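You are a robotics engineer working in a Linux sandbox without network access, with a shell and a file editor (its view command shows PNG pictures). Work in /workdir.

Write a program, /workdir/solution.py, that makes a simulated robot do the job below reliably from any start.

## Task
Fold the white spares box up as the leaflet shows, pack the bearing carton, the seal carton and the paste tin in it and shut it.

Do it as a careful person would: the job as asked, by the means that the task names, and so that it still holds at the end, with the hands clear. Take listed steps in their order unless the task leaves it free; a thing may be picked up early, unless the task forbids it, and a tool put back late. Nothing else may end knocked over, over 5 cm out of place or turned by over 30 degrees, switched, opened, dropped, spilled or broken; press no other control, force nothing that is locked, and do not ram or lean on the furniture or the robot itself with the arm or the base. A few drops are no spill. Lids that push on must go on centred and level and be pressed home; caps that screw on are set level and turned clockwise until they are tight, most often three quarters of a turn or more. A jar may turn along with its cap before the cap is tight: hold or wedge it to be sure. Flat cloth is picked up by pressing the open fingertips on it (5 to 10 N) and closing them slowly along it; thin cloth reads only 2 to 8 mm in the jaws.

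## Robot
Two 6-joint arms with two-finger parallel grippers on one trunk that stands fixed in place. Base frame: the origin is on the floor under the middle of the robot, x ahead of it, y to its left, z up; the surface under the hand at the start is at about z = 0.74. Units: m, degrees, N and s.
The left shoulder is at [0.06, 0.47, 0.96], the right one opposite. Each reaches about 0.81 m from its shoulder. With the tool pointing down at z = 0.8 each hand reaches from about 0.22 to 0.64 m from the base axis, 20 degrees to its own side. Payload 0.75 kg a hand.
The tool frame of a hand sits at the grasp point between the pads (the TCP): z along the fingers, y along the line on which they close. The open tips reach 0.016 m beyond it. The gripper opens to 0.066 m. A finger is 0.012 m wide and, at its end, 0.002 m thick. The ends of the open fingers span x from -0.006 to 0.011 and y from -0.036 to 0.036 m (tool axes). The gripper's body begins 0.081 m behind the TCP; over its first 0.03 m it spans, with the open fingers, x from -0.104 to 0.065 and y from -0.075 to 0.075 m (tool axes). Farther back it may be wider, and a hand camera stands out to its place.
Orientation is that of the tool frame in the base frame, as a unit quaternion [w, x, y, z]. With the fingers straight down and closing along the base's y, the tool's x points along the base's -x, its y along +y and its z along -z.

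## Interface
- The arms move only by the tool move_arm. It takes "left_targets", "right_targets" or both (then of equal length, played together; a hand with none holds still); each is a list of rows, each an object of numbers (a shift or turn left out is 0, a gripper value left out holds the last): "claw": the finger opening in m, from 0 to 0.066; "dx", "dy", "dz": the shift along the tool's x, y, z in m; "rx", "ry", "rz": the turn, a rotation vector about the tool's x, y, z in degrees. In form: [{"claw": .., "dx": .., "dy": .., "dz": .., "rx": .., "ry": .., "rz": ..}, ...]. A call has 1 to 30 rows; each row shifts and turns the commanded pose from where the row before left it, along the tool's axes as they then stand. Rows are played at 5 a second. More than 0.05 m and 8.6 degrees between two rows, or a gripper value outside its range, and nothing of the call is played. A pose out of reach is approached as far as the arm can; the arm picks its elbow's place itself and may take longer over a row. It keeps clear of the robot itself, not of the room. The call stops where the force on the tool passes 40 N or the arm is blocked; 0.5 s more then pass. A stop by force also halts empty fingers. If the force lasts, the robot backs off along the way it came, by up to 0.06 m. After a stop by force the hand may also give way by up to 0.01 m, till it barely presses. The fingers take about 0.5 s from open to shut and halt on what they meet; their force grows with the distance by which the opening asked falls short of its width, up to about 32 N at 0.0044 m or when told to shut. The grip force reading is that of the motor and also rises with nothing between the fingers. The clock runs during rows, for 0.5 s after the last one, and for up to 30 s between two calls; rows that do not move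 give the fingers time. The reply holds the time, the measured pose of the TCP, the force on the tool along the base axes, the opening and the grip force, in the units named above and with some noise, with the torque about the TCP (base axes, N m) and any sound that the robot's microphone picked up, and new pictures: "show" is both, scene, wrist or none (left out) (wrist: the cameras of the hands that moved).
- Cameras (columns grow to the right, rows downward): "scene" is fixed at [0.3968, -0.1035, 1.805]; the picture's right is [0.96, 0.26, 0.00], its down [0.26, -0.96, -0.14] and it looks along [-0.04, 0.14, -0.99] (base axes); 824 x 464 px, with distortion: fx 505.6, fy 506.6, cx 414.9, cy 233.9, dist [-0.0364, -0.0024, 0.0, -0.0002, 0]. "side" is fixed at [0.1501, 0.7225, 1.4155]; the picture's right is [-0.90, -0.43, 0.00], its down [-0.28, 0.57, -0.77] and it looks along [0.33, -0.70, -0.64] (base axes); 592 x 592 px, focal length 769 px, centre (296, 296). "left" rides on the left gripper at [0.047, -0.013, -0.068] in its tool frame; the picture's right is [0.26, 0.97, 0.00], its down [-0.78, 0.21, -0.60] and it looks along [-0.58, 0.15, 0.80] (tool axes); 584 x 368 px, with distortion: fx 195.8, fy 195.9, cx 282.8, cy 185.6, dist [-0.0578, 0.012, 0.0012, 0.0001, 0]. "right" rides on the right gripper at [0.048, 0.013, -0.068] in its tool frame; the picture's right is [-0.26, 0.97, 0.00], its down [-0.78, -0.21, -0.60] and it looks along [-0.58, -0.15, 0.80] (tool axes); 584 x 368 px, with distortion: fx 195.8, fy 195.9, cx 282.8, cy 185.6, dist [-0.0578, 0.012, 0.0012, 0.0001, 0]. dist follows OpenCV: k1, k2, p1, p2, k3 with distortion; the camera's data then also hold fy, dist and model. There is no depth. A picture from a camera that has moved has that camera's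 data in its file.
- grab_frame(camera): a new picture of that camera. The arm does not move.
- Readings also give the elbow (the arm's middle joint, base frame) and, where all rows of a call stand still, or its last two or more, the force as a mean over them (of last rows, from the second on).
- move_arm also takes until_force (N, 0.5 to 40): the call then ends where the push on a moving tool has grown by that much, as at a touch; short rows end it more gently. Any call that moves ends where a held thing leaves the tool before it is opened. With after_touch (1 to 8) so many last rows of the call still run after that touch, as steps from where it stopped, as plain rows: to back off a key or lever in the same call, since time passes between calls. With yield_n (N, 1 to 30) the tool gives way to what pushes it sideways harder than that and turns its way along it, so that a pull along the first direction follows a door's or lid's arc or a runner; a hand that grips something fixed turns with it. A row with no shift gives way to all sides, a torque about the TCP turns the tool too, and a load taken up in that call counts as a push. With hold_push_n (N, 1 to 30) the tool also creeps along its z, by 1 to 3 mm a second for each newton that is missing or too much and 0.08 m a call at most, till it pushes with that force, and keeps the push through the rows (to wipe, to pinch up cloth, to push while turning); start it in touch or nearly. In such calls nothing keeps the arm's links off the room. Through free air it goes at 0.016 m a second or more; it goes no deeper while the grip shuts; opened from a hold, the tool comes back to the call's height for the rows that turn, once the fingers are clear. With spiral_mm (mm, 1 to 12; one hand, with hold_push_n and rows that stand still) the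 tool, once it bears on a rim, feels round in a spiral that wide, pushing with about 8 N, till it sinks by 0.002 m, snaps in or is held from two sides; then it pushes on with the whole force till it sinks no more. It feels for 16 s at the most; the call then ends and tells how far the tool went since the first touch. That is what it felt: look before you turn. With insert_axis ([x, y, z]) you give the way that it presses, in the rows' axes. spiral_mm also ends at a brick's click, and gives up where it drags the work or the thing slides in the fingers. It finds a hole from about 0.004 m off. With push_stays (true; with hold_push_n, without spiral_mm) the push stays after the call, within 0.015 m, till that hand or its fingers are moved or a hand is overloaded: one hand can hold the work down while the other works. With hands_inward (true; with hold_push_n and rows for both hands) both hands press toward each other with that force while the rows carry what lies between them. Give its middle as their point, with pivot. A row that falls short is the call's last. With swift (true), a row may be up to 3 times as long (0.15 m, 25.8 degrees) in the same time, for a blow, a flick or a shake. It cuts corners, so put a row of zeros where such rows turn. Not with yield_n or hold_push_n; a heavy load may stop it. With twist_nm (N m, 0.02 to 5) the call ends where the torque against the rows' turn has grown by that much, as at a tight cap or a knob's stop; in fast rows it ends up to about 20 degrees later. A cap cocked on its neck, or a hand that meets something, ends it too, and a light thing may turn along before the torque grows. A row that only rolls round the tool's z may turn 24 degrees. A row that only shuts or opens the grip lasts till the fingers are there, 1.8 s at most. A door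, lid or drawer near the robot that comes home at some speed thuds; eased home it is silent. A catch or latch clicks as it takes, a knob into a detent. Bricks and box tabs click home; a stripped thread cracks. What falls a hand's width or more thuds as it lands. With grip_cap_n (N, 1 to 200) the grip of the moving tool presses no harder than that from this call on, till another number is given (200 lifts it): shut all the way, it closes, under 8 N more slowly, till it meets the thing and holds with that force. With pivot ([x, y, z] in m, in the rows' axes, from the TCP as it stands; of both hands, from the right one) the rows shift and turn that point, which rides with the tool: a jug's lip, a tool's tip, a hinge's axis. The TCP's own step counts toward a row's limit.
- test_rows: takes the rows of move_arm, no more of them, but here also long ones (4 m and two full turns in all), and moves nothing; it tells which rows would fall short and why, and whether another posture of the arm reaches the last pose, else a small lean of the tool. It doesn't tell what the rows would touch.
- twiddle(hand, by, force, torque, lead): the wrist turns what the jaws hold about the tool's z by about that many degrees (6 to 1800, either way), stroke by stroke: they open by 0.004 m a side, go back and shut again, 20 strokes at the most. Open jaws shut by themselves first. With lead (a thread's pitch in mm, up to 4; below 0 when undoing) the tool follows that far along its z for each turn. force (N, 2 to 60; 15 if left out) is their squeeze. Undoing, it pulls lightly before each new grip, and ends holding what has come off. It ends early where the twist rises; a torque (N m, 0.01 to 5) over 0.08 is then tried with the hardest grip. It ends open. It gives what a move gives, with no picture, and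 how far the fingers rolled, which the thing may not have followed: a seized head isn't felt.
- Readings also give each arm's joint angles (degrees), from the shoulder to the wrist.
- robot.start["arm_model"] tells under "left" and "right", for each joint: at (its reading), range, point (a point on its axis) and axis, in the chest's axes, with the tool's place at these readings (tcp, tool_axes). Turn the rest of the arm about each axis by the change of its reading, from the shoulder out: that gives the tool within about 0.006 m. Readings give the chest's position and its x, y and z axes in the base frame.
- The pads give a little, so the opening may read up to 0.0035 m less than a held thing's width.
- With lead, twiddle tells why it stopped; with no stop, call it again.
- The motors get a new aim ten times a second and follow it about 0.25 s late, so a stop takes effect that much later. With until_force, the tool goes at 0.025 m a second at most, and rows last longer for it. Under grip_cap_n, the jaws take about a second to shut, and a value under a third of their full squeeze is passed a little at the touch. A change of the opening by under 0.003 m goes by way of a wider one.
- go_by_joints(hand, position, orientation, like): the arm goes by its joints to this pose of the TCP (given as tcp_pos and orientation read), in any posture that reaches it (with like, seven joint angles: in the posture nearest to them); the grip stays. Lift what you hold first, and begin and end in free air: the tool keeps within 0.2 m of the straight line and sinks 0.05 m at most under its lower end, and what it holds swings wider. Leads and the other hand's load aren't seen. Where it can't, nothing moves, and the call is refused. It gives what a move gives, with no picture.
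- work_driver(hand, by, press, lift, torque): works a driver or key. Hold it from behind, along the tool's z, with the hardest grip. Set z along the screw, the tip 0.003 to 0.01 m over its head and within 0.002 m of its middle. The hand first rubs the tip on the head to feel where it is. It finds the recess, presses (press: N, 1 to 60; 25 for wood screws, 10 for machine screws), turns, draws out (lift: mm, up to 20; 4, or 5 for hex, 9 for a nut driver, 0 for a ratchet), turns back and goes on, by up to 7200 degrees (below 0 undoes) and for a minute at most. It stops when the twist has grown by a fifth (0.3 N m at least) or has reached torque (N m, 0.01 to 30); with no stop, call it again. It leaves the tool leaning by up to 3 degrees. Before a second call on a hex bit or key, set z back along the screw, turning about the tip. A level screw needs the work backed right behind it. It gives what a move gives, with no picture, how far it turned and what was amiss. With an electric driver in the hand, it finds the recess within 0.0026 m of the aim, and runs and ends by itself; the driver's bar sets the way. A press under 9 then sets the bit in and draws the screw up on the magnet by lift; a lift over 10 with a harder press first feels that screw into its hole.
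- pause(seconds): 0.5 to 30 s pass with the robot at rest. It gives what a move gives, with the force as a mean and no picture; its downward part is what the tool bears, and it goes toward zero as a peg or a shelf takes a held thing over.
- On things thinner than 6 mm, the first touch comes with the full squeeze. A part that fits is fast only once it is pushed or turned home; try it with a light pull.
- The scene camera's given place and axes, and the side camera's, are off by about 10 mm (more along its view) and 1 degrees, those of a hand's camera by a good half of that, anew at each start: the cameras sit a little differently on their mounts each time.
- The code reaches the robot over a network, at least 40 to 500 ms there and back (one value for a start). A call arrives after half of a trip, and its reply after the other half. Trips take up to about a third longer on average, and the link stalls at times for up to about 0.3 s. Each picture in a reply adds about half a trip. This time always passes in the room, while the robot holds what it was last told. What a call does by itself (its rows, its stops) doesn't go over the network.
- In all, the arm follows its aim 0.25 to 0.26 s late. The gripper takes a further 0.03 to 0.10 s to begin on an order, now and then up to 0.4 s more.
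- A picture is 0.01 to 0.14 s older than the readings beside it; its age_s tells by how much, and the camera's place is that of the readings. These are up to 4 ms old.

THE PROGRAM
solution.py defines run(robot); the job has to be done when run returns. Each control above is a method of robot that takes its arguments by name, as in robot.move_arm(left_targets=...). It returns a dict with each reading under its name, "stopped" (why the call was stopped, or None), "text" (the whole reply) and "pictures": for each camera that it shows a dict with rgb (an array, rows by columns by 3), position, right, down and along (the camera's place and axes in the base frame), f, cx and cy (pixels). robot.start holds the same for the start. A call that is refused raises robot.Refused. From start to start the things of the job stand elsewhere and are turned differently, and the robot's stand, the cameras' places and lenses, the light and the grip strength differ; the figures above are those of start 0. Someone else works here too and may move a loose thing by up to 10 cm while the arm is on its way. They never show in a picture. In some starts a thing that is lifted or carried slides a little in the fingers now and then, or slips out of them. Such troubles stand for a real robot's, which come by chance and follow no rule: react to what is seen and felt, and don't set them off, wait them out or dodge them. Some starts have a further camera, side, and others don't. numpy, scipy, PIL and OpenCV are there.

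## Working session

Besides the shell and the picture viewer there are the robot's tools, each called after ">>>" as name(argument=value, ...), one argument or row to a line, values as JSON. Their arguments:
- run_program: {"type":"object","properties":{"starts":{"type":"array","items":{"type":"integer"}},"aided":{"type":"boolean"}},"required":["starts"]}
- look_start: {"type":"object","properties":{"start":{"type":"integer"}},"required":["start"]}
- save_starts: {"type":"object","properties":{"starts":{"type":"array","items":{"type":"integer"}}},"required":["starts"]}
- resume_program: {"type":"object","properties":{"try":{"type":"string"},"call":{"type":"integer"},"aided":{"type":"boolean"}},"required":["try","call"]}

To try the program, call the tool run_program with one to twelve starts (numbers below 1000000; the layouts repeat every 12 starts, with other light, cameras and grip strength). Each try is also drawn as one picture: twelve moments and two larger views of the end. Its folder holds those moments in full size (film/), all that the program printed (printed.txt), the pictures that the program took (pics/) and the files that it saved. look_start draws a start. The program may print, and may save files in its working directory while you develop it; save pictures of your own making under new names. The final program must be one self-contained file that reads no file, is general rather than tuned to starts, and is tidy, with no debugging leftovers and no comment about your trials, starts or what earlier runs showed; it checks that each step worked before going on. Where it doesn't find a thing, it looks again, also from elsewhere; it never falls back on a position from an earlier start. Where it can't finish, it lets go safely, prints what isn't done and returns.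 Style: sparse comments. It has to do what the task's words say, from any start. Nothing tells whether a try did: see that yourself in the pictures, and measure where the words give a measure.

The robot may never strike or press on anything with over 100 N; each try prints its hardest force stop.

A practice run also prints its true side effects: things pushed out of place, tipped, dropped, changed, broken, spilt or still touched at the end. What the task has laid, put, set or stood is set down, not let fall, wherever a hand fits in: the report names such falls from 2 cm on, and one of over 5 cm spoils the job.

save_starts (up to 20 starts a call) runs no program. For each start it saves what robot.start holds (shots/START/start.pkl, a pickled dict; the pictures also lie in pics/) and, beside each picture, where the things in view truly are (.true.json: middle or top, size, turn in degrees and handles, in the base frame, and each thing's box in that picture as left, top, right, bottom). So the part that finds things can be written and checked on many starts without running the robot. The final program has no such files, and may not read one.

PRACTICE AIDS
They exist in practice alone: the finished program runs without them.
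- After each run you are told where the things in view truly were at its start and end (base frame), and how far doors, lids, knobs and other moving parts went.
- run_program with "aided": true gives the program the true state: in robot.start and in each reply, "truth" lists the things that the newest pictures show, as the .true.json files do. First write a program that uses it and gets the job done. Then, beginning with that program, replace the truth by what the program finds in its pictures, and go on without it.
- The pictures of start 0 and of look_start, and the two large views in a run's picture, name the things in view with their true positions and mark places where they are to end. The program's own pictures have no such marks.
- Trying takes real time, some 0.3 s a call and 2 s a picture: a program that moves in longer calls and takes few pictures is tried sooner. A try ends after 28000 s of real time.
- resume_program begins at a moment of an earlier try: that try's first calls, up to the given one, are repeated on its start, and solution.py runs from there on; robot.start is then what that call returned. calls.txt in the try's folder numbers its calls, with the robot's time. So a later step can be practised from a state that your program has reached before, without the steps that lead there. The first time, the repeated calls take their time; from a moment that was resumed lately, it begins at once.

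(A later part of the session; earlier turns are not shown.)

```bash
cd /workdir; cat src/a_g*.py src/b_a*.py src/bb_*.py
```

```text
import re
from functools import cache, lru_cache
from itertools import product
from typing import NamedTuple

import cv2
import numpy as np
from scipy.ndimage import map_coordinates, maximum_filter1d
from scipy.optimize import least_squares
from scipy.spatial.distance import cdist
from scipy.spatial.transform import Rotation

inv, norm = np.linalg.inv, np.linalg.norm
MM = 1e-3
TABLE = 0.74
CARD = 0.0028


class Failed(Exception):
    pass


class Stopped(Failed):
    pass


class OutOfReach(Failed):
    pass


class Rehearsed(Exception):
    pass


# ---------------------------------------------------------------- geometry

def rot(axis, a):
    c, s = np.cos(a), np.sin(a)
    if axis == 'z':
        return np.array([[c, -s, 0], [s, c, 0], [0, 0, 1.]])
    if axis == 'y':
        return np.array([[c, 0, s], [0, 1., 0], [-s, 0, c]])
    return np.array([[1., 0, 0], [0, c, -s], [0, s, c]])


def turn(v):
    return cv2.Rodrigues(np.array(v, float))[0]


def turn_of(R):
    return Rotation.from_matrix(R).as_rotvec()


def pose(R=np.eye(3), p=(0, 0, 0)):
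    T = np.eye(4)
    T[:3, :3], T[:3, 3] = R, p
    return T


def nudge(x):
    return pose(turn(x[:3]), x[3:6])


def carry(T, points):
    return np.asarray(points) @ T[:3, :3].T + T[:3, 3]


def unit(v):
    return np.asarray(v, float) / norm(v, axis=-1, keepdims=True)


def heading(degrees):
    return np.array([np.cos(np.radians(degrees)), np.sin(np.radians(degrees))])


def wrap(a):
    return (a + np.pi) % (2 * np.pi) - np.pi


def blend(A, B, s):
    R = A[:3, :3] @ turn(s * turn_of(A[:3, :3].T @ B[:3, :3]))
    return pose(R, A[:3, 3] + s * (B[:3, 3] - A[:3, 3]))


def aim(azimuth, lean, roll):
    azimuth, lean, roll = np.radians([azimuth, lean, roll])
    return rot('z', azimuth) @ rot('y', np.pi - lean) @ rot('z', roll)


def axes(z, y):
    z = unit(z)
    x = unit(np.cross(y, z))
    return np.c_[x, np.cross(z, x), z]


def on_table(place):
    return pose(rot('z', place[2]), [place[0], place[1], TABLE])


# ---------------------------------------------------------------- arms

SIDE = {'left': 1, 'right': -1}
UPPER, CRANK, FORE, HAND = np.hypot(.3, .05955), np.arctan2(.05955, .3), .3, .19974
LOW = np.radians([-172, -100, 24, -172, -102, -172])
HIGH = np.radians([172, 68, 156, 172, 123, 172])
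STIFFNESS = np.array([145, 265, 227, 70, 50, 10])
TIP = pose(p=[.0025, 0, .0155])
WIDE = 0.066


def shoulder(hand):
    return np.array([.06, .47 * SIDE[hand], .96])


def forward(hand, q):
    A = rot('z', q[0])
    B = A @ rot('y', q[1] + q[2])
    R = B @ rot('z', q[3]) @ rot('y', q[4]) @ rot('z', q[5])
    upper = (A @ rot('y', q[1] + CRANK))[:, 2]
    return pose(R, shoulder(hand) + UPPER * upper + FORE * B[:, 2] + HAND * R[:, 2])


def inverse(hand, T):
    """Joint angles for one pose or a stack of poses."""
    x, y, z = np.moveaxis(T[..., :3, 3] - HAND * T[..., :3, 2] - shoulder(hand), -1, 0)
    bend = np.arccos(np.clip((x * x + y * y + z * z - UPPER ** 2 - FORE ** 2) / (2 * UPPER * FORE), -1, 1))
    q1, q3 = np.arctan2(y, x), bend + CRANK
    q2 = np.arctan2(np.hypot(x, y), z) - CRANK - np.arctan2(FORE * np.sin(bend), UPPER + FORE * np.cos(bend))
    c1, s1, c, s = (np.asarray(v)[..., None] for v in (np.cos(q1), np.sin(q1), np.cos(q2 + q3), np.sin(q2 + q3)))
    out, across = c1 * T[..., 0, :3] + s1 * T[..., 1, :3], c1 * T[..., 1, :3] - s1 * T[..., 0, :3]
    under, ahead = c * out - s * T[..., 2, :3], s * out + c * T[..., 2, :3]
    return np.stack([q1, q2, q3, np.arctan2(across[..., 2], under[..., 2]), np.arccos(np.clip(ahead[..., 2], -1, 1)),
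                     np.arctan2(ahead[..., 1], -ahead[..., 0])], -1)


def drag(q):
    """Middle and half width of the band by which each joint trails its command."""
    rising = .85 + 1.24 * np.sin(q[1] + CRANK) + .88 * np.sin(q[1] + q[2])
    plus = np.array([-.14, .22, .03, -.17, -.2, -.13])
    minus = np.array([.15, rising, .87, .17, .25, .17])
    return np.radians(plus + minus) / 2, np.radians(minus - plus) / 2


class Step(NamedTuple):
    """A pose of the fingertips, the opening asked for, and a force to exert at a spot of the hand."""
    pose: np.ndarray
    claw: float
    push: np.ndarray = np.zeros(3)
    spot: np.ndarray = np.zeros(3)

    def shifted(self, by):
        return self._replace(pose=pose(p=by) @ self.pose)

    def raised(self, by):
        return self.shifted([0, 0, by])

    def pressing(self, force):
        return self._replace(push=np.array([0, 0, -force]))

    def opened(self, claw):
        return self._replace(claw=claw)

    def toward(self, other, s):
        return Step(blend(self.pose, other.pose, s), other.claw, self.push + s * (other.push - self.push), other.spot)


class Arm:
    """One arm. Its poses are true poses of the point between the fingertips' ends."""

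    def __init__(self, hand):
        self.hand = hand
        self.errors = np.zeros(21)
        self.mount = None
        self.command = None
        self.way = np.zeros(6)
        self.trim = np.zeros(6)
        self.step = Step(np.eye(4), WIDE)
        self.claw = WIDE
        self.ready = self.at_rest = False

    def read(self, reply):
        q = np.radians(np.delete(reply[self.hand + '_joint angles'], 2))
        q[[0, 3, 5]] *= -SIDE[self.hand]
        miss = reply[self.hand + '_tcp_pos'] - forward(self.hand, q)[:3, 3]
        J = self.jacobian(q)
        self.q = q + J.T @ np.linalg.solve(J @ J.T + .003 * np.eye(3), miss)
        self.opening = reply[self.hand + '_opening']
        self.force = np.array(reply[self.hand + '_contact_force'])

    def jacobian(self, q, point=(0, 0, 0)):
        at = carry(forward(self.hand, q), point)
        return np.array([carry(forward(self.hand, q + d), point) - at for d in 1e-5 * np.eye(6)]).T / 1e-5

    def effort(self, q, step):
        """By how much the joints must be commanded beyond q to push as the step asks."""
        if not step.push.any():
            return np.zeros(6)
        return step.push @ self.jacobian(q, carry(TIP, step.spot)) / STIFFNESS

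    def base(self, errors=None):
        foot = shoulder(self.hand)
        return pose(p=foot) @ nudge((self.errors if errors is None else errors)[6:12]) @ pose(p=-foot)

    def true(self, q, errors=None):
        e = self.errors if errors is None else errors
        q = q + e[:6]
        q[2] += .011 * np.sin(q[1] + q[2])
        return self.base(e) @ forward(self.hand, q) @ TIP @ pose(p=e[12:15])

    def eye(self, errors=None):
        return self.mount @ nudge((self.errors if errors is None else errors)[15:])

    @property
    def tip(self):
        return self.true(self.q)

    def joints(self, T):
        read = inv(self.base()) @ T @ inv(TIP)
        for _ in range(4):
            q = inverse(self.hand, read) - self.errors[:6]
            read = forward(self.hand, q + self.errors[:6]) @ inv(self.true(q)) @ T
        return q

    def reaches(self, T):
        q = self.joints(T)
        return bool(np.all(q > LOW) and np.all(q < HIGH))

    def commands(self, steps):
        """Commanded poses that take the joints through the steps in spite of their friction."""
        at, out = self.joints(self.step.pose) if self.step.push.any() else self.q, []
        for step in steps:
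            q = np.clip(self.joints(step.pose), LOW - .02, HIGH + .02)
            change, effort = q - at, self.effort(q, step)
            way = np.sign(effort) if norm(step.push) > norm(self.step.push) + 4 else self.way
            moves = (np.abs(change) > np.radians(.4 if effort.any() else .12)) | (change * way > 0)
            way = np.where(moves, np.sign(change), way)
            self.trim = self.trim * (way == self.way) * np.exp(-np.abs(change) / .2)
            self.way, self.step, at = way, step, np.where(moves, q, at)
            middle, half = drag(q)
            if way[1] < 0 and step.push[2] < -.9 * norm(step.push):
                half[1] *= -.4
            out.append(forward(self.hand, q - middle + half * way + self.trim + effort))
        return out

    def make_up(self, share=1.):
        short = self.joints(self.step.pose) - self.q
        self.trim = np.clip(self.trim + share * short * ((short * self.way > 0) | (short * self.trim < 0)), -.016, .016)

    def row_to(self, T, claw):
        D = inv(self.command) @ T
        values = np.r_[D[:3, 3], np.degrees(turn_of(D[:3, :3]))]
        row = dict(zip(('dx', 'dy', 'dz', 'rx', 'ry', 'rz'), map(float, values.round(9))))
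        self.command, claw = T, float(np.clip(claw, 0, WIDE))
        if abs(claw - self.claw) > .003:
            row['claw'] = self.claw = claw
        return row


def steps_between(A, B, shift, degrees):
    angle = np.degrees(norm(turn_of(A[:3, :3].T @ B[:3, :3])))
    return max(1, int(np.ceil(max(norm(B[:3, 3] - A[:3, 3]) / shift, angle / degrees) - 1e-6)))


# ---------------------------------------------------------------- the box

# Box frame: origin under the middle of the floor, y toward the front wall, z up; figures in mm.
# Each panel: its parent, the middle of its crease, the way it points when flat, and its outline.
def mirrored(half):
    return half + [(-x, y) for x, y in half[::-1]]


def panel_table():
    panels = {
        'floor': (None, (0, 0), (0, 1), mirrored([(86.5, -81.5), (86.5, 81.5)])),
        'front': ('floor', (0, 81.5), (0, 1), mirrored([(86.5, 81.5), (86.5, 132.5)])),
        'top': ('front', (0, 132.5), (0, 1), mirrored([(83.3, 132.5), (83.3, 139)])),
        'inner': ('top', (0, 139), (0, 1), mirrored([(83.3, 139), (80.5, 187.3), (64, 187.3), (62, 190.3),
                                                     (32, 190.3), (30, 187.3)])),
        'back': ('floor', (0, -81.5), (0, -1), mirrored([(86.5, -133), (86.5, -81.5)])),
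        'lid': ('back', (0, -133), (0, -1), mirrored([(82.7, -285.5), (82.7, -133)])),
        'tuck': ('lid', (0, -285.5), (0, -1), mirrored([(65.4, -328), (77.2, -285.5)]))}
    for m, s in ((1, '+'), (-1, '-')):
        for name, parent, (x, y), (u, v), outline in (
                ('side', 'floor', (86.5, 0), (1, 0), [(86.5, -78.5), (137, -78.5), (137, 78.5), (86.5, 78.5)]),
                ('front ear', 'side' + s, (112, 78.5), (0, 1),
                 [(89.2, 78.5), (135, 78.5), (135, 117), (125, 137), (89.2, 137)]),
                ('back ear', 'side' + s, (112, -78.5), (0, -1),
                 [(89.2, -137), (125, -137), (135, -117), (135, -78.5), (89.2, -78.5)]),
                ('wing', 'lid', (82.7, -208), (1, 0), [(82.7, -278.5), (124.6, -262.2), (124.6, -185.5), (116.8, -170),
                                                       (106.2, -153.6), (94.7, -142.5), (82.7, -138.2)])):
            panels[name + s] = (parent, (m * x, y), (m * u, v), [(m * a, b) for a, b in outline[::m]])
    return panels


PANELS = panel_table()
UP = np.array([0, 0, 1.])


def family(name):
    return [name] + [n for child, (parent, *_) in PANELS.items() if parent == name for n in family(child)]


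@cache
def crease(name):
    """Frame of a crease in the flat blank: x into the panel, y along the crease, z up."""
    _, (x, y), (u, v), _ = PANELS[name]
    return pose(rot('z', np.arctan2(v, u)), [x * MM, y * MM, CARD / 2])


@lru_cache(200)
def creased(name, angle):
    return crease(name) @ pose(rot('y', -np.radians(angle))) @ inv(crease(name))


def folded(place, angles):
    """For each panel, the motion that takes it from the flat blank to where it is."""
    frames = {None: on_table(place)}
    for name, (parent, *_) in PANELS.items():
        frames[name] = frames[parent] @ creased(name, angles.get(name, 0))
    return frames


def slabs(place, angles, but=()):
    frames, out = folded(place, angles), []
    for name, (*_, outline) in PANELS.items():
        if name not in but:
            low, high = np.r_[np.min(outline, 0) * MM, 0], np.r_[np.max(outline, 0) * MM, CARD]
            out.append((frames[name] @ pose(p=(low + high) / 2), (high - low) / 2))
    return out


# ---------------------------------------------------------------- room for the hands

FINGER_BALLS = np.array([(0, 2, -5, 3), (0, 6, -16, 6), (0, 7, -30, 10), (-9, 11, -47, 11), (9, 11, -47, 11),
                         (-16, 13, -67, 13), (16, 13, -67, 13), (0, 14, -85, 16)]) * MM
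BODY_BALLS = np.array([(x, y, -107, 13) for x in (-18, 13) for y in (-64, -32, 0, 32, 64)] + [
    (50, -13, -97, 18), (50, 13, -97, 18), (-88, 0, -143, 33), (-55, 0, -135, 24),
    (0, 0, -145, 44), (0, 0, -180, 40), (0, 0, -215, 40)]) * MM
FINGERS = 2 * len(FINGER_BALLS)
RADII = np.r_[FINGER_BALLS[:, 3], FINGER_BALLS[:, 3], BODY_BALLS[:, 3], [.04] * 6]


def balls(arm, poses, claws):
    """Joint angles, and spheres that fill fingers, hand and forearm, for a stack of tip poses."""
    q = inverse(arm.hand, inv(arm.base()) @ poses @ inv(TIP))
    finger = FINGER_BALLS[:, :3] + np.asarray(claws)[..., None, None] * [0, .5, 0]
    body = np.broadcast_to(BODY_BALLS[:, :3], finger.shape[:-2] + (len(BODY_BALLS), 3))
    local = np.concatenate([finger, finger * [1, -1, 1], body], -2)
    centres = local @ np.swapaxes(poses[..., :3, :3], -1, -2) + poses[..., None, :3, 3]
    a, b = q[..., 0], q[..., 1] + CRANK
    elbow = shoulder(arm.hand) + UPPER * np.stack([np.cos(a) * np.sin(b), np.sin(a) * np.sin(b), np.cos(b)], -1)
    wrist, elbow = centres[..., -1:, :], carry(arm.base(), elbow)[..., None, :]
    forearm = wrist + np.linspace(.15, 1, 6)[:, None] * (elbow - wrist)
    return q - arm.errors[:6], np.concatenate([centres, forearm], -2)


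def distance(points, blocks):
    best = np.full(points.shape[:-1], np.inf)
    for T, half in blocks:
        beyond = np.abs((points - T[:3, 3]) @ T[:3, :3]) - half
        best = np.minimum(best, norm(np.maximum(beyond, 0), axis=-1) + np.minimum(beyond.max(-1), 0))
    return best
```

```bash
cd /workdir; cat src/d_m*.py src/e_p*.py src/ee_*.py
```

```text
# ---------------------------------------------------------------- moving

def evenly(stations, pace):
    steps = []
    for a, b in zip(stations, stations[1:]):
        n = max(steps_between(a.pose, b.pose, pace, 3), int(abs(b.claw - a.claw) / .0031))
        steps += [a.toward(b, s).opened(a.claw + s * (b.claw - a.claw)) for s in np.arange(1, n + 1) / n]
    return steps


class Body:
    def __init__(self, robot):
        self.robot = robot
        self.left, self.right = self.arms = Arm('left'), Arm('right')
        self.clicks, self.carrying, self.rehearsing = 0, False, False
        self.note(robot.start)

    def note(self, reply):
        self.reply = reply
        self.clicks += sum(line.count('click') for line in reply['text'].split('\n') if line.startswith('heard'))
        for arm in self.arms:
            arm.read(reply)
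        return reply

    def go(self, arm, T):
        """Goes by joints; afterwards the commanded pose is known exactly."""
        x, y, z, w = Rotation.from_matrix(T[:3, :3]).as_quat()
        like = np.degrees(inverse(arm.hand, T))
        like[[0, 3, 5]] *= -SIDE[arm.hand]
        reply = self.note(self.robot.go_by_joints(hand=arm.hand, position=T[:3, 3].tolist(),
                                                  orientation=[float(v) for v in (w, x, y, z)],
                                                  like=np.insert(like, 2, 0).tolist()))
        arm.command = T
        return reply['stopped']

    def jump(self, arm, q):
        stopped = self.go(arm, forward(arm.hand, q - drag(q)[0]))
        if stopped:
            self.give_up([arm], stopped)
        arm.step, arm.way, arm.trim = Step(arm.true(q), arm.claw), np.zeros(6), np.zeros(6)

    def give_up(self, arms, why):
        for arm in arms:
            arm.command, arm.at_rest = forward(arm.hand, arm.q - drag(arm.q)[0]), False
            arm.step, arm.way, arm.trim = Step(arm.tip, arm.claw), np.zeros(6), np.zeros(6)
        raise Stopped('an arm was ' + why.split(';')[0].split(' (the readings')[0])

    def send(self, aims, **options):
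        """aims: for each row, the commanded pose and the opening of each arm that moves."""
        while aims:
            targets = {arm.hand + '_targets': [arm.row_to(*a[arm]) for a in aims[:30]] for arm in aims[0]}
            stopped = self.note(self.robot.move_arm(**targets, **options))['stopped']
            if not stopped:
                aims = aims[30:]
            elif 'left the tool' not in stopped or self.carrying:
                self.give_up(aims[0], stopped)
            else:
                # Card that slides in the fingers ends the call, but is no mishap.
                row = re.search(r'row (\d+)', stopped)
                aims = aims[min(int(row[1]) if row else 30, len(aims)) - 1:]
                for arm in self.arms:
                    if arm in aims[0] or arm.hand + ' hand' in stopped:
                        self.go(arm, aims[0][arm][0] if arm in aims[0] else arm.command)
                for arm in aims[0]:
                    arm.claw = -1

    def play(self, paths, **options):
        """paths: for each arm that moves, equally many steps."""
        poses = {arm: [arm.command] + arm.commands(steps) for arm, steps in paths.items()}
        aims = []
        for arm in paths:
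            arm.at_rest = False
        for k in range(len(next(iter(paths.values())))):
            n = max(steps_between(p[k], p[k + 1], .04, 7.5) for p in poses.values())
            aims += [{arm: (blend(p[k], p[k + 1], i / n), paths[arm][k].claw) for arm, p in poses.items()}
                     for i in range(1, n + 1)]
        self.send(aims, **options)

    def move(self, arm, stations, pace=.015, degrees=6, **options):
        """Straight lines through the stations."""
        steps = []
        for a, b in zip([arm.step] + stations, stations):
            n = steps_between(a.pose, b.pose, pace, degrees)
            steps += [a.toward(b, (k + 1) / n) for k in range(n)]
        self.play({arm: steps}, **options)

    def glide(self, arm, stations, pace=.004, **options):
        """As move, but the fingers open or shut evenly on the way."""
        self.play({arm: evenly([arm.step] + stations, pace)}, **options)

    def track(self, arm, stations, pace=.004):
        """As glide, but bit by bit, making up for what the joints lag."""
        steps = evenly([arm.step] + stations, pace)
        for k in range(0, len(steps), 4):
            self.play({arm: steps[k:k + 4]})
            arm.make_up(.7)
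        self.settle(arm, .002, 2)

    def swing(self, arm, q, claw):
        start = arm.joints(arm.step.pose)
        n = int(np.max(np.abs(q - start) / np.radians([4, 4, 5, 7, 7, 7]))) + 1
        self.play({arm: [Step(arm.true(start + (q - start) * (k + 1) / n), claw) for k in range(n)]})

    def settle(self, arm, within=.001, tries=3):
        for _ in range(tries):
            if norm((arm.tip - arm.step.pose)[:3, 3]) < within:
                break
            arm.make_up()
            self.play({arm: [arm.step]})

    def grip(self, arm, claw, **options):
        arm.claw, arm.step = -1, arm.step.opened(claw)
        self.send([{arm: (arm.command, claw)}], **options)

    def look(self, camera):
        return Picture(self.robot.grab_frame(camera=camera)['pictures'][camera])


# ---------------------------------------------------------------- choosing ways

class Plan(NamedTuple):
    cost: float
    steps: list
    detail: tuple = ()
    arm: Arm = None
    balls: np.ndarray = None


def parked(hand):
    return np.radians([-5 * SIDE[hand], -15, 112, 0, 83, 0])


def withdrawn(hand):
    return np.radians([25 * SIDE[hand], -42, 125, 0, 97, 0])


def lookout(hand):
    return np.radians([-45 * SIDE[hand], 5, 74, 0, 101, 0])


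def bearing(arm, point):
    return np.degrees(np.arctan2(*(point[:2] - shoulder(arm.hand)[:2])[::-1]))


def corner(R, claw, finger, point, toward=-UP):
    """The step that brings the leading corner of a fingertip (-1, 1, or 0 for either) to a point."""
    corners = np.array([(x, m * claw / 2, 0) for x in (-.005, .005) for m in ((finger,) if finger else (1, -1))]) @ R.T
    behind = (corners @ toward).max() - corners @ toward
    weights = np.exp(-behind / .0005)
    lead = weights @ (corners + behind[:, None] * toward) / weights.sum()
    return Step(pose(R, point - lead), claw, spot=lead @ R)


def apart(way, stands):
    """For each stand of one arm's spheres, the gap to the other arm's spheres all along its way."""
    way, points = way.reshape(-1, len(RADII), 3), stands.reshape(-1, 3)
    gaps = np.min([(cdist(points, spheres) - RADII).min(1) for spheres in way], 0)
    return (gaps.reshape(stands.shape[:-1]) - RADII).min(-1)


class Planner(Body):
    def other(self, arm):
        return self.left if arm is self.right else self.right

    def card(self, but=(), **angles):
        return slabs(self.place, {**self.angles, **angles}, but)

    def room(self):
        deck = pose(p=[-.12, 0, .735]), np.array([.3, .7, .1])
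        loose = [item.block() for item in self.items if item.place is not None and item is not self.wanted]
        return [deck] + self.table.boards + [(T, half - .007) for T, half in loose]

    def rank(self, arm, plans, card, card_for_fingers=()):
        """Those of the plans that the arm can follow without hitting anything, the best first."""
        if not plans:
            return []
        q, centres = balls(arm, np.array([[s.pose for s in p.steps] for p in plans]),
                           np.array([[s.claw for s in p.steps] for p in plans]))
        q[..., 1] += .04 * (centres[..., 0, 2] < TABLE + .015)
        slack = np.degrees(np.minimum(q - LOW, HIGH - q).min((1, 2)))
        bend = np.degrees(q[..., 4].min(1))
        leap = np.degrees(np.abs(np.diff(q, axis=1)).max((1, 2), initial=0))
        index = np.flatnonzero((slack > 0) & (bend > 14) & (leap < 70))
        centres = centres[index]
        hand, fingers = centres[..., FINGERS:, :], centres[..., :FINGERS, :]
        gap = np.min([(distance(centres, self.room()) - RADII).min((1, 2)) - .008,
                      (hand[..., 2] - RADII[FINGERS:]).min((1, 2)) - TABLE - .004,
                      (distance(hand, card) - RADII[FINGERS:]).min((1, 2)),
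                      (distance(fingers, card_for_fingers) - RADII[:FINGERS]).min((1, 2))], 0)
        cost = (np.array([plans[i].cost for i in index]) + 2 * np.maximum(0, 10 - slack[index])
                + np.maximum(0, 30 - bend[index]) + 1500 * np.maximum(0, .012 - gap))
        return [plans[index[k]]._replace(cost=cost[k], arm=arm, balls=centres[k]) for k in np.argsort(cost) if gap[k] > 0]

    def holds(self, arm, spots):
        """Ways to press shut fingers on one of the spots (x, y, cost) of the box frame."""
        plans = []
        for x, y, cost in spots:
            point = carry(on_table(self.place), [x * MM, y * MM, CARD])
            azimuth, cost = bearing(arm, point), cost + 3000 * max(0, .03 - self.table.inside([point])[0])
            for lean, skew, roll in product((8, 22, 35, 46), range(-90, 91, 30), range(-135, 136, 45)):
                step = corner(aim(azimuth + skew, lean, roll), 0., 0, point)
                plans.append(Plan(cost + .3 * lean + .02 * abs(roll), [step], (x, y, lean, skew, roll)))
        return plans

    def choose(self, what, plans, card, spots=(), swept=(), arms=None):
        """The best plan for either arm; with spots, also a hold for the other hand that is out of its way."""
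        found = []
        for arm in arms or self.arms:
            ranked = self.rank(arm, plans, card) if arm.ready else []
            if not spots:
                found += [(plan.cost, plan, None) for plan in ranked[:1]]
            elif ranked and self.other(arm).ready:
                walls = [s for s in self.card() + list(swept) if s[0][2, 3] > TABLE + CARD]
                holds = self.rank(self.other(arm), self.holds(self.other(arm), spots), walls, walls)
                for plan in ranked[:4] if holds else ():
                    gaps = apart(plan.balls, np.array([hold.balls[0] for hold in holds]))
                    found += [(plan.cost + hold.cost + 1000 * max(0, .035 - gap), plan, hold)
                              for hold, gap in zip(holds, gaps) if gap > .015]
        if not found:
            raise OutOfReach(f'no arm can get at the {what}')
        return min(found, key=lambda f: f[0])[1:]

    def travel(self, arm, step):
        """Up, across by the joints and down to the step, as low as leaves room."""
        if self.rehearsing:
            raise Rehearsed
        blocks, other = self.room() + self.card(), self.other(arm)
        standing = balls(other, other.tip, other.opening)[1]
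        best = None
        for height in TABLE + np.array([.085, .12, .16, .2, .25]):
            a, b = (s.raised(max(0, height - s.pose[2, 3])) for s in (arm.step.pressing(0), step))
            if best and not (arm.reaches(a.pose) and arm.reaches(b.pose)):
                break
            way = np.array([arm.true(q) for q in np.linspace(arm.joints(a.pose), arm.joints(b.pose), 25)])
            centres = balls(arm, way, np.full(len(way), WIDE))[1]
            gap = min((distance(centres, blocks) - RADII).min(), apart(centres, standing),
                      (centres[..., 2] - RADII).min() - TABLE - .025)
            if best is None or gap > best[0] + .002:
                best = gap, a, b
            if gap > .025:
                break
        gap, a, b = best
        self.trace('gap', arm, gap)
        if a.pose[2, 3] > arm.step.pose[2, 3] + .003:
            self.move(arm, [a])
        self.swing(arm, arm.joints(b.pose), step.claw)
        if b.pose[2, 3] > step.pose[2, 3]:
            self.move(arm, [step], pace=.012)

    def park(self, arm):
        if not arm.at_rest:
            self.travel(arm, Step(arm.true(parked(arm.hand)), WIDE))
            self.jump(arm, parked(arm.hand))
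            arm.at_rest = True

    def withdraw(self):
        for arm in self.arms:
            self.park(arm)
            self.jump(arm, withdrawn(arm.hand))

    def back_off(self):
        """Lets go and draws both hands back along their fingers."""
        self.carrying, self.wanted = False, None
        for arm in sorted(self.arms, key=lambda a: norm(a.step.push)):
            for slant in (.5, 2, 0) if not arm.at_rest else ():
                step = Step(arm.tip, min(WIDE, arm.opening + .02 * (arm.opening > .001)))
                try:
                    away = step.shifted(.05 * unit(slant * UP - step.pose[:3, 2]))
                    self.move(arm, [step] * 3 + [away], pace=.008, grip_cap_n=200)
                    break
                except Stopped:
                    continue

    def leave(self):
        for act in (self.back_off, lambda: self.park(self.left), lambda: self.park(self.right)):
            try:
                act()
            except (Failed, self.robot.Refused):
                continue

    def press(self, hold, force):
        step = hold.steps[0]
        self.travel(hold.arm, step.raised(.012))
        self.peek(hold.arm)
        self.move(hold.arm, [step.raised(-.001), step.raised(-.001).pressing(force)], pace=.005)

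    def release(self, arm):
        step = arm.step.pressing(0)
        self.move(arm, [step, step.raised(.004), step.raised(.03)])


# ---------------------------------------------------------------- watching

def near(a, b, within):
    return norm((a - b) * [1, 1, .15]) < within


class Watcher(Planner):
    def view(self, point, across=np.zeros(3), far=.19, earlier=()):
        """A picture of a point, if possible at right angles to `across` and from elsewhere than the earlier ones."""
        found, card = [], self.card()
        for arm in (a for a in self.arms if a.ready):
            plans, eye = [], arm.eye()[:3, 3]
            ray = unit([.024, 0, 0] - eye)
            for lean, skew, roll, more in product(range(0, 41, 10), (-40, 0, 40), (0, -90, 90), (0, .04, .09)):
                R = aim(bearing(arm, point) + skew, lean, roll)
                sight = R @ ray
                cost = (.3 * lean + .03 * (abs(skew) + abs(roll)) + 250 * more + 50 * (sight @ across + .2 * norm(across)) ** 2
                        + 60 * max(0, sight[2] + .7) + 6 * arm.at_rest + 20 * norm(point - shoulder(arm.hand))
                        + sum(80 * max(0, sight @ unit(point - p.pose[:3, 3]) - .6) for p in earlier))
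                plans.append(Plan(cost, [Step(pose(R, point - R @ eye - (far + more) * sight), WIDE)]))
            found += self.rank(arm, plans, card, [(T, half + .025) for T, half in card])[:1]
        if not found:
            raise OutOfReach('no hand camera can get near enough')
        plan = min(found, key=lambda p: p.cost)
        self.park(self.other(plan.arm))
        self.travel(plan.arm, plan.steps[0])
        return self.glance(plan.arm)

    def spheres(self, *arms):
        return np.concatenate([np.c_[balls(arm, arm.tip, arm.opening)[1], RADII] for arm in arms])

    def shot(self, camera, *placing):
        picture = self.look(camera).place(*placing)
        picture.tell_card(self.table, self.place)
        return picture

    def glance(self, arm):
        self.play({arm: [arm.step]})
        return self.shot(arm.hand, arm.tip @ arm.eye(), (.006, .002), np.r_[self.spheres(self.other(arm)), self.spheres(arm)[:FINGERS]])

    def scene(self):
        return self.shot('scene', self.scene_pose, (.0005, .0005), self.spheres(*self.arms))

    def locate(self, part):
        """Finds out where the box is now and how far this part of it is folded."""
        pictures = []
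        for attempt in range(3):
            T = folded(self.place, self.angles)[part]
            middle = carry(T, np.r_[np.mean(PANELS[part][3], 0) * MM, 0])
            try:
                if part in ('floor', 'lid', 'front'):
                    pictures.append(self.view(middle, far=.26, earlier=pictures))
                else:
                    pictures.append(self.view(middle, T[:3, 2], earlier=pictures))
            except OutOfReach:
                pass
            for arm in self.arms:
                self.park(arm)
            if attempt:
                self.withdraw()
            whole, points = self.measure([self.scene()] + pictures, part)
            if whole > .6 and points > 8:
                return
        if whole < .45:
            raise Failed('the box cannot be made out')

    def measure(self, pictures, part):
        """Tells how well the box's silhouette matches, and how many points of the part's outline were found."""
        place, angles = measure(pictures, self.place, self.angles, part)
        _, whole = seek_place(pictures[0], place, angles, .003, [0])
        share, sought = share_found(pictures, place, angles, family(part))
        if whole > .45:
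            self.place, self.angles = place, angles
        return whole, share * sought * (share > .4)

    def stayed(self, picture):
        place, _ = fit_box([picture], self.place, self.angles, NAMED, {}, (8, 4, 2))
        if share_found([picture], place, self.angles, NAMED)[0] > .6 and near(place, self.place, .005):
            return True
        place, share = find_box(self.scene(), self.place, self.angles)
        return share < .6 or near(place, self.place, .009)

    def peek(self, arm):
        if not self.stayed(self.glance(arm)):
            raise Stopped('the box is not where it was')
```

```bash
cd /workdir; cat src/f_*.py src/g_*.py
```

```text
# ---------------------------------------------------------------- folding

FLAP = {'side': 50.5, 'wing': 41.9, 'tuck': 42.5, 'inner': 51.5}
ALONG = {'side+': (-60, -30, 0, 30, 60), 'side-': (-60, -30, 0, 30, 60), 'wing-': (-10, 15, 40),
         'wing+': (10, -15, -40), 'tuck': (-45, 0, 45), 'inner': (-12, 0, 12)}
SIDES = ('side-', 'side+')
HALF = CARD / MM / 2
LEANS = range(-40, 41, 10)


def outside(radius, angle):
    """A point on a flap's outer face, in the cross section of its crease."""
    return radius * heading(angle) + HALF * heading(angle - 90)


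def moment(angle, rest):
    return .0058 * np.clip(angle - rest, 0, 9 + .4 * angle)


class Section(NamedTuple):
    """A cross section of a crease, and how a hand stands in it. Lengths in mm, outward and up from the crease."""
    hinge: np.ndarray
    along: float
    lean: float
    roll: float

    @property
    def cost(self):
        return .3 * abs(self.lean) + .015 * self.lean ** 2 + .05 * abs(self.along)

    def step(self, point, tilt, opening=0, finger=0, push=(0, 0)):
        """The inner (-1) or outer (1) fingertip at the point, the hand tilted in over the parent panel."""
        R = self.hinge[:3, :3]
        hand = rot('y', -np.radians(tilt)) @ rot('x', np.radians(self.lean)) @ axes(-UP, [self.roll, 0, 0])
        at = carry(self.hinge, np.array([point[0], self.along, point[1]]) * MM)
        return corner(R @ hand, opening * MM, finger * self.roll, at)._replace(push=R @ [push[0], 0, push[1]])


def span(length, foot, tilt, angle):
    """The opening at which the outer finger meets a flap while the inner one stands `foot` inside the crease."""
    inner = np.array([-foot, HALF + 2 * heading(tilt)[1]])
    if angle - tilt > 85:
        return (HALF - inner @ heading(angle - 90)) / heading(angle - tilt)[1]
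    return (outside(length, angle) - inner) @ heading(tilt - 5)


def pinch_path(length, rest, top, goal, foot):
    """Where the inner finger stands, and the tilts, openings and angles of a flap that is pinched and tilted up."""
    first = -3.2 if rest < 35 else 5
    foot = min(foot, 62 - span(length, 0, first, rest))
    tilts = np.linspace(first, top, 5)
    across = length * heading(rest - first)[1] + foot * (heading(tilts)[1] - heading(first)[1])
    angles = tilts + np.degrees(np.arcsin(np.minimum(across / length, .93)))
    last = goal if rest > 55 else min(goal, top + 84) if rest > 25 else angles[-1]
    return foot, [(t, span(length, foot, t, a), a) for t, a in zip(np.r_[tilts, top], np.r_[angles, last])]


def stroke_steps(section, length, rest, goal, tilt):
    """The outer finger's pad hooks a flap's edge and takes it up; then its tip lays it over."""
    def at(angle, back=(0, 0)):
        bite = min(np.interp(angle, [100, 150], [14, 9]), outside(length, angle)[1] - 1)
        point = outside(length - 1.5, angle) - bite * heading(max(angle, 85 + tilt)) + back
        extra = np.interp(angle, [135, 160], [0, .35])
        force = (.85 * moment(angle, rest) + extra) / ((length - bite * (angle > 90)) * MM)
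        push = force * (heading(angle + 90) if angle > 90 else heading(180) / heading(angle)[1])
        return section.step(point, tilt, np.interp(angle, [80, 150], [66, 16]), 1, push)

    return [at(rest, (7, 25)), at(rest, (7, 0))] + [at(a) for a in np.linspace(rest, goal, 13)]


class Folder(Watcher):
    def hinge(self, name):
        H = on_table(self.place) @ crease(name)
        return H @ pose(p=[-.00325, 0, 0]) if name == 'inner' else H

    def rest(self, name):
        return bend(self.angles, name)

    def sections(self, name, alongs=None):
        return [Section(self.hinge(name), *way) for way in product(alongs or ALONG[name], LEANS, (1, -1))]

    def pinch(self, name, goal=172):
        """One finger holds the blank down beside the crease, the other takes the flap up by its edge."""
        length, rest, plans = FLAP[name.strip('+-')], self.rest(name), []
        firm = self.firm = rest < 3.5 or (rest < 11 and not self.firm)
        for top in (40, 33, 26) if rest > 55 else (33, 26) if firm else (47, 40, 33, 26):
            foot, path = pinch_path(length, rest, top, goal, 8 if firm else 44)
            plans += [Plan(s.cost - top, [s.step((-foot, HALF), t, o, -1) for t, o, _ in path], (s, foot, path))
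                      for s in self.sections(name)]
        plan, _ = self.choose(name, plans, self.card(family(name)))
        arm, (section, foot, path) = plan.arm, plan.detail
        self.trace(name, arm, section[1:], foot, path[-1])

        def at(tilt, opening, up=-1, force=17, inward=0, out=0):
            return section.step((out - foot, HALF + up), tilt, opening, -1, (-inward, -force))

        def nip(tilt, opening, squeeze=8 if rest < 25 else 5):
            return at(tilt, opening, force=force, inward=4).opened((opening - squeeze) * MM)

        first, width, _ = path[0]
        wide, force, out = min(66, width + 4), 17, 4 * (rest > 8)
        self.travel(arm, at(first, wide, 12 + length * heading(rest)[1], 0, out=out))
        self.peek(arm)
        self.move(arm, [at(first, wide, 2, 0, out=out), at(first, wide, force=0), at(first, wide)], pace=.005)
        self.move(arm, [nip(first, width).pressing(17)] * 4 + [nip(first, width)] * 2,
                  grip_cap_n=12 if firm else 5.5 if rest < 25 else 7)
        self.trace(name, arm)
        for k in range(4):
            (t0, o0, a0), (t1, o1, _) = path[k:k + 2]
            force -= np.clip(norm(arm.force) - 28, 0, 3)
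            n = int(max((t1 - t0) / (1 if firm else 2), (o0 - o1) / 2)) + 1
            self.move(arm, [nip(t, o) for t, o in np.linspace((t0, o0), (t1, o1), n + 1)[1:]],
                      grip_cap_n=12 if firm else 5.5 if a0 < 35 else 7)
            self.trace(name, arm)
        top, last, _ = path[-1]
        if last + 3 < arm.opening / MM < span(length, foot, top, top + 52):
            self.move(arm, [nip(top, o, 2.5) for o in np.arange(last, arm.opening / MM, 3.05)[::-1]], grip_cap_n=200)
            self.trace(name, arm)
        self.move(arm, [arm.step._replace(push=.65 * arm.step.push)] * 2)
        back = [at(t, min(66, o + 2), 0, 9, 1) for t, o, _ in path[4:0:-1]] + [at(first, 66, 4, 0)]
        self.glide(arm, back[:1], pace=.008)
        self.glide(arm, back[1:], pace=.008, grip_cap_n=200)
        self.angles[name] = min(90, 2 * rest + 10)

    def stroke(self, name):
        """Lays a side over, so far that it springs back to upright, while the other hand holds the floor."""
        length, rest = FLAP['side'], self.rest(name)
        goal = 162 if rest < 75 else 166
        plans = [Plan(s.cost + abs(tilt), stroke_steps(s, length, rest, goal, tilt), (s, tilt))
                 for s in self.sections(name) for tilt in (0, -12)]
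        away = -np.sign(PANELS[name][1][0])
        spots = [(away * x, y, .1 * x) for x in (0, 40) for y in (-60, 0, 60)]
        plan, hold = self.choose(name, plans, self.card(family(name)), spots, self.card(**{name: 150}))
        arm, steps = plan.arm, plan.steps
        self.trace(name, arm, plan.detail[0][1:], plan.detail[1], hold.detail)
        self.press(hold, 16)
        self.travel(arm, steps[0])
        self.peek(arm)
        for k in range(1, 15, 2):
            self.glide(arm, steps[k:k + 2], pace=.005)
            self.trace(name, arm)
        for _ in range(4):
            short = arm.tip[2, 3] - arm.step.pose[2, 3]
            if short < .001 or norm(arm.force) > 31:
                break
            self.move(arm, [arm.step._replace(push=arm.step.push - min(5, 1 + short / MM) * UP)])
            self.trace(name, arm)
        self.move(arm, [s.pressing(0) for s in steps[:6:-1] + [steps[7].raised(.04)]], pace=.01)
        self.angles.update(zip(family(name), (86, -36, -36)))
        self.park(arm)
        self.release(hold.arm)

    def fold_ear(self, name):
        """Grips an ear from above and turns it about its crease while the other hand holds the blank."""
        side, rest = PANELS[name][0], self.rest(name)

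        def at(angle, azimuth, lean, roll):
            ear = folded(self.place, {side: self.rest(side), name: angle})[name] @ crease(name)
            R = aim(azimuth, lean, 0) @ aim(azimuth, 0, 0).T @ axes(-UP, roll * ear[:3, 2])
            return Step(pose(R, ear[:3, 3] + .05 * ear[:3, 0] + .009 * UP), 0.)

        ways = [(*lean, roll) for lean in [(0, 0)] + list(product((-50, 50), (4, 8, 12))) for roll in (1, -1)]
        plans = [Plan(3 * way[1] - goal, [at(a, *way) for a in np.linspace(rest, goal, 13)], (way, goal))
                 for way, goal in product(ways, np.minimum([169, 168, 167], rest + np.array([250, 120, 75])))]
        end = -np.sign(PANELS[name][1][1])
        spots = [(x, end * y, .1 * y) for x in (-40, 0, 40) for y in (45, 110)[:1 if self.rest('front') > 8 and end > 0 else 2]]
        if self.rest('front') < 8:
            spots += [(x, y, 25) for x in (-65, 0, 50) for y in (110, 165)]
        plan, hold = self.choose(name, plans, self.card(), spots)
        arm, steps, (way, goal) = plan.arm, plan.steps, plan.detail
        self.trace(name, arm, way, goal, hold.detail)
        self.press(hold, 14)
        self.travel(arm, steps[0].opened(.04))
        self.settle(arm, .002, 2)
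        self.glide(arm, [steps[0]] * 3)
        for k in (1, 5, 9):
            self.move(arm, steps[k:k + 4])
            self.trace(name, arm)
        self.move(arm, steps[-1:] * 8 + [at(a, *way) for a in np.linspace(goal, min(.6 * goal, 91), 7)])
        self.glide(arm, [arm.step.opened(.035)] * 3)
        self.move(arm, [arm.step.raised(.045)])
        self.angles[name] = .56 * goal
        self.park(arm)
        self.release(hold.arm)

    def roll_front(self):
        """Raises the front wall from below, rolls the inner wall over the ears and nips it till its tabs click."""
        def steps(s):
            under = [s.step((116, 30), -36)] + [s.step(r * heading(a) + [HALF, 0], tilt, push=f * heading(a + 90)) for r, a, tilt, f in (
                (114, -.5, -36, 0), (101, 0, -36, 0), (92, 15, -38, 1), (78, 30, -44, 1), (58, 42, -48, 2), (40, 56, -48, 2), (36, 70, -48, 3), (38, 82, -48, 4))]
            over = [s.step(point, tilt, opening, -1, push) for point, tilt, opening, push in (
                ((7, 54), -48, 20, (-4, 0)), ((-3, 72), -50, 32, (-3, 0)), ((-16, 79), -50, 44, (-3, 0)), ((-29, 68), -42, 46, (-2, -3)),
                ((-35, 53), -25, 44, (-2, -4)), ((-36, 38), -8, 41, (-1, -5)), ((-32, 23), -4, 35, (0, -7)),
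                ((-24, 12), -2, 27, (0, -7)), ((-7, 11), 0, 8.5, (0, -5)))]
            return under + over

        presses, plans = self.presses(), []
        for s in self.sections('front', (-35, -25, 25, 35)) if presses else ():
            way = steps(s)
            gaps = apart(balls(self.left, way[-1].pose, way[-1].claw)[1], np.array([p.balls for p in presses])).min(1)
            costs = [p.cost for p in presses] + 1000 * np.maximum(0, .035 - gaps) + 1000 * (gaps < .012)
            if s.roll > 0 and costs.min() < 1000:
                plans.append(Plan(s.cost + costs.min(), way, (s, presses[np.argmin(costs)])))
        swept = self.card(front=90, top=45, inner=45)
        spots = [(x, y, .4 * abs(x - 30) - .3 * y) for x in (-30, 0, 15, 30, 45) for y in (-50, -40, -30, -20)]
        plan, hold = self.choose('front wall', plans, self.card(family('front')), spots, swept, [self.left])
        arm, self.clicks = plan.arm, 0
        self.trace('front', arm, plan.detail[0][1:], hold.detail, plan.detail[1].detail)
        self.press(hold, 17)
        self.travel(arm, plan.steps[0])
        self.peek(arm)
        for k in range(1, 18, 4):
            self.glide(arm, plan.steps[k:k + 4])
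            self.trace('front', arm, full=True)
        self.grip(arm, .0085)
        self.release(hold.arm)
        self.press_top(arm, plan.detail[1])
        self.move(arm, [arm.step.raised(.06)])
        self.angles.update(dict(front=89.5, top=85, inner=94) if self.clicks else dict(front=55, top=30, inner=65))

    def presses(self):
        B, plans = on_table(self.place), []
        for along, lean, tilt, roll in product((-.07, -.055, .055, .07), range(-45, 46, 5), (0, 9, 17), (90, -90)):
            R = B[:3, :3] @ rot('x', np.radians(tilt)) @ aim(0, lean, roll)
            plans.append(Plan(.3 * abs(lean) + .8 * tilt, [Step(pose(R, carry(B, [along, .079, z])), 0.) for z in (.055, .095)],
                              (along * 1000, lean, tilt, roll)))
        return self.rank(self.right, plans, self.card(front=90, top=90, inner=90))

    def press_top(self, nipper, plan):
        """Presses on the top of the nipped front wall, which sinks its tabs into their slots."""
        B, arm = on_table(self.place), plan.arm
        y = carry(inv(B), nipper.tip[:3, 3])[1] + nipper.opening / 2 - .0065
        step = plan.steps[0].shifted((y - .079) * B[:3, 1])
        self.trace('top', arm, y * 1000)
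        self.travel(arm, step.raised(.03).shifted(-.1 * B[:3, 1]))
        self.move(arm, [step.raised(.03), step.raised(.01)])
        self.settle(arm)
        self.trace('top', nipper, full=True)
        for force in (0, 8, 14, 19, 23, 26, 29, 32):
            if norm(arm.force) < 32:
                self.move(arm, [step.pressing(force)] * 2, pace=.004)
            self.trace('top', arm, full=True)
            if force > 20 and self.clicks < 2:
                self.grip(nipper, .013)
                self.trace('top', nipper, full=True)
                self.grip(nipper, .007)
                self.trace('top', nipper, full=True)
            if self.clicks > 1:
                break
        self.move(nipper, [nipper.step.pressing(0).opened(.03)] * 3)
        self.trace('top', nipper, full=True)
        if norm(arm.force) < 30:
            self.move(arm, [arm.step._replace(push=arm.step.push - 4 * UP)] * 4)
        self.trace('top', arm, full=True)
        self.release(arm)
        self.move(arm, [arm.step.shifted(-.1 * B[:3, 1])])

    def slide(self, place):
        """Takes the blank to another place by a side that stands up."""
        motions = [blend(on_table(self.place), on_table(place), s) @ inv(on_table(self.place)) for s in np.linspace(0, 1, 7)]
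        plans = []
        for name in SIDES:
            rest = self.rest(name)
            for s in self.sections(name) if rest > 26 else ():
                step = s.step(36 * heading(rest + .1 * (90 - rest)), max(-47, .8 * (rest - 90)))
                plans.append(Plan(s.cost - rest, [step._replace(pose=M @ step.pose) for M in motions], (s, min(45, rest) * MM)))
        plan, _ = self.choose('box', plans, [])
        arm, first, last, wide = plan.arm, plan.steps[0], plan.steps[-1], plan.detail[1]
        self.trace('slide', arm, plan.detail[0][1:], place * [1000, 1000, 57.3])
        self.travel(arm, first.opened(wide).shifted(-.035 * first.pose[:3, 2]))
        self.peek(arm)
        self.track(arm, [first.opened(wide)], pace=.009)
        self.glide(arm, [first, first, first.raised(.002)])
        self.move(arm, [s.raised(.002) for s in plan.steps], pace=.006, degrees=2)
        self.settle(arm, .002, 2)
        self.trace('slide', arm)
        self.move(arm, [last] + [last.opened(wide)] * 3 + [last.opened(wide).shifted(-.04 * last.pose[:3, 2])])
        self.place = place


# ---------------------------------------------------------------- the lid

FLOOR_SPOTS = [(x, y, .2 * abs(x) + .3 * y) for x in (-20, 0, 20) for y in (-10, 5, 20, 35)]


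def on_lid(back, lid, radius):
    return 51.5 * heading(back) + outside(radius, back + lid)


class Closer(Folder):
    def lid_slope(self):
        return self.rest('back') + self.rest('lid')

    def lift_lid(self):
        """Turns the lid up by a wing, so that it springs back to well above the table."""
        def at(angle):
            return folded(self.place, {'lid': angle})['lid']

        plans, rest = [], self.lid_slope()
        for m, lean, roll in product((1, -1), (30, 38, 46), (1, -1)):
            inward = np.radians(self.rest('wing+' if m > 0 else 'wing-') - 87)
            grip = pose(rot('x', np.radians(lean)) @ rot('y', -m * inward) @ axes(-UP, [roll, 0, 0]), [m * (.084 - .025 * inward), -.21, .026])
            plans.append(Plan(0, [Step(at(a) @ grip, 0.) for a in np.linspace(rest, 64, 7)] + [Step(at(32) @ grip, 0.)], (m, lean, roll)))
        plan, hold = self.choose('lid', plans, self.card(), FLOOR_SPOTS, self.card(lid=64), [self.right])
        arm, steps = plan.arm, plan.steps
        self.trace('lid', arm, plan.detail, hold.detail)
        self.press(hold, 18)
        self.travel(arm, steps[0].opened(.04))
        self.glide(arm, [steps[0]] * 3)
        self.move(arm, steps[:7], pace=.006)
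        self.trace('lid', arm, full=True)
        self.move(arm, steps[5:3:-1] + steps[7:], pace=.006)
        self.glide(arm, [arm.step.opened(.03)] * 3)
        self.move(arm, [arm.step.shifted(-.05 * arm.step.pose[:3, 2])])
        self.angles['lid'] = 25
        self.park(arm)
        self.release(hold.arm)

    def raise_back(self):
        """Gets under the lid, stands it up, and goes on down to the back wall and raises that."""
        def steps(s):
            first = self.lid_slope()
            under = min(50, (on_lid(0, first, 152.5)[1] - 4) / heading(65)[1]) * heading(65)
            edge = [on_lid(.12 * (a - first), a - .12 * (a - first), 152.5) - under for a in np.linspace(first, 65, 4)]
            lid = [(point, 0, 0) for point in [edge[0] + [55, 0]] + edge + [on_lid(9, 68, 70)]]
            wall = [(r * heading(a) + [HALF, 0], f, a) for r, a, f in ((66, 19, 1), (53, 18, 2), (45, 24, 3), (39, 45, 3), (36, 70, 3), (38, 88, 5))]
            return [s.step(point, -48, push=f * heading(a + 90)) for point, f, a in lid + wall]

        plans = [Plan(s.cost, steps(s), s) for s in self.sections('back', (0,))]
        plan, hold = self.choose('back wall', plans, self.card(family('back')), FLOOR_SPOTS, self.card(back=88, lid=27), [self.right])
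        arm, steps = plan.arm, plan.steps
        self.trace('lid', arm, plan.detail[1:], hold.detail)
        self.press(hold, 18)
        self.travel(arm, steps[0])
        self.move(arm, steps[1:6], pace=.006)
        self.trace('lid', arm, full=True)
        for step in steps[6:]:
            self.track(arm, [step])
            self.trace('lid', arm, full=True)
        self.move(arm, [plan.detail.step((out, 38), -48) for out in (5, 60, 170)], pace=.008)
        self.angles.update(back=40, lid=37)
        self.park(arm)
        self.release(hold.arm)

    def shut(self):
        """One hand backs the front wall, then steers the tuck in. The other holds the back wall up and takes the lid over."""
        def over(m):
            B = on_table(self.place)
            return [corner(B[:3, :3] @ aim(azimuth, lean, 90 * (m - 1) - roll), .062, m, carry(B, np.array([0, -83 - back, z]) * MM),
                           B[:3, 1])._replace(push=push * B[:3, 1] - down * UP)
                    for back, z, azimuth, lean, roll, push, down in (
                (130, 41, 72, 50, 0, 0, 0), (45, 41, 72, 50, 0, 0, 0), (12, 41, 72, 50, 0, 3, 0), (0, 41, 72, 50, 0, 6, 0),
                (0, 41, 72, 52, 35, 6, 0), (0, 40, 90, 52, 90, 6, 0), (0, 40, 90, 31, 90, 5, 0), (3, 40, 90, 31, 90, 0, 0),
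                (2, 40, 90, 23, 90, 4, 2), (1, 40, 90, 17, 90, 5, 5), (0, 40, 90, 13, 90, 4, 10))]

        def steer(s):
            return [s.step(point, -40, push=push) for point, push in (
                ((15, 40), (0, 0)), ((2, 40), (0, 0)), ((20, 45), (0, 0)), ((20, 80), (0, 0)), ((4, 72), (0, 0)), ((-13, 57), (-4, 0)))]

        plan, _ = self.choose('lid', [Plan(0, over(m), (0, m)) for m in (1, -1)], self.card(family('back')))
        stop, _ = self.choose('front wall', [Plan(s.cost, steer(s), s) for s in self.sections('front', (0,))], self.card())
        self.trace('lid', plan.arm, plan.detail[1:], stop.detail[1:])
        self.travel(stop.arm, stop.steps[0].raised(.03))
        self.peek(stop.arm)
        self.move(stop.arm, stop.steps[:1])
        self.move(stop.arm, stop.steps[1:2], pace=.004)
        arm = plan.arm
        self.travel(arm, plan.steps[0])
        self.move(arm, plan.steps[1:2])
        for part in (plan.steps[2:4], plan.steps[4:6], plan.steps[6:8]):
            self.track(arm, part)
            self.trace('lid', arm, full=True)
        self.move(stop.arm, stop.steps[2:5], pace=.005)
        self.trace('lid', stop.arm, full=True)
        self.track(stop.arm, stop.steps[5:], pace=.003)
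        self.trace('lid', stop.arm, full=True)
        for step in plan.steps[8:10]:
            self.track(arm, [step])
            self.trace('lid', arm, full=True)
        self.move(stop.arm, stop.steps[3:4])
        self.trace('lid', stop.arm, full=True)
        self.glide(arm, plan.steps[10:], pace=.005)
        self.trace('lid', arm, full=True)
        self.release(arm)
        self.move(arm, [arm.step.shifted(on_table(self.place)[:3, :3] @ [0, -.06, .06])])
        self.angles.update(back=89, lid=92, tuck=88)
```

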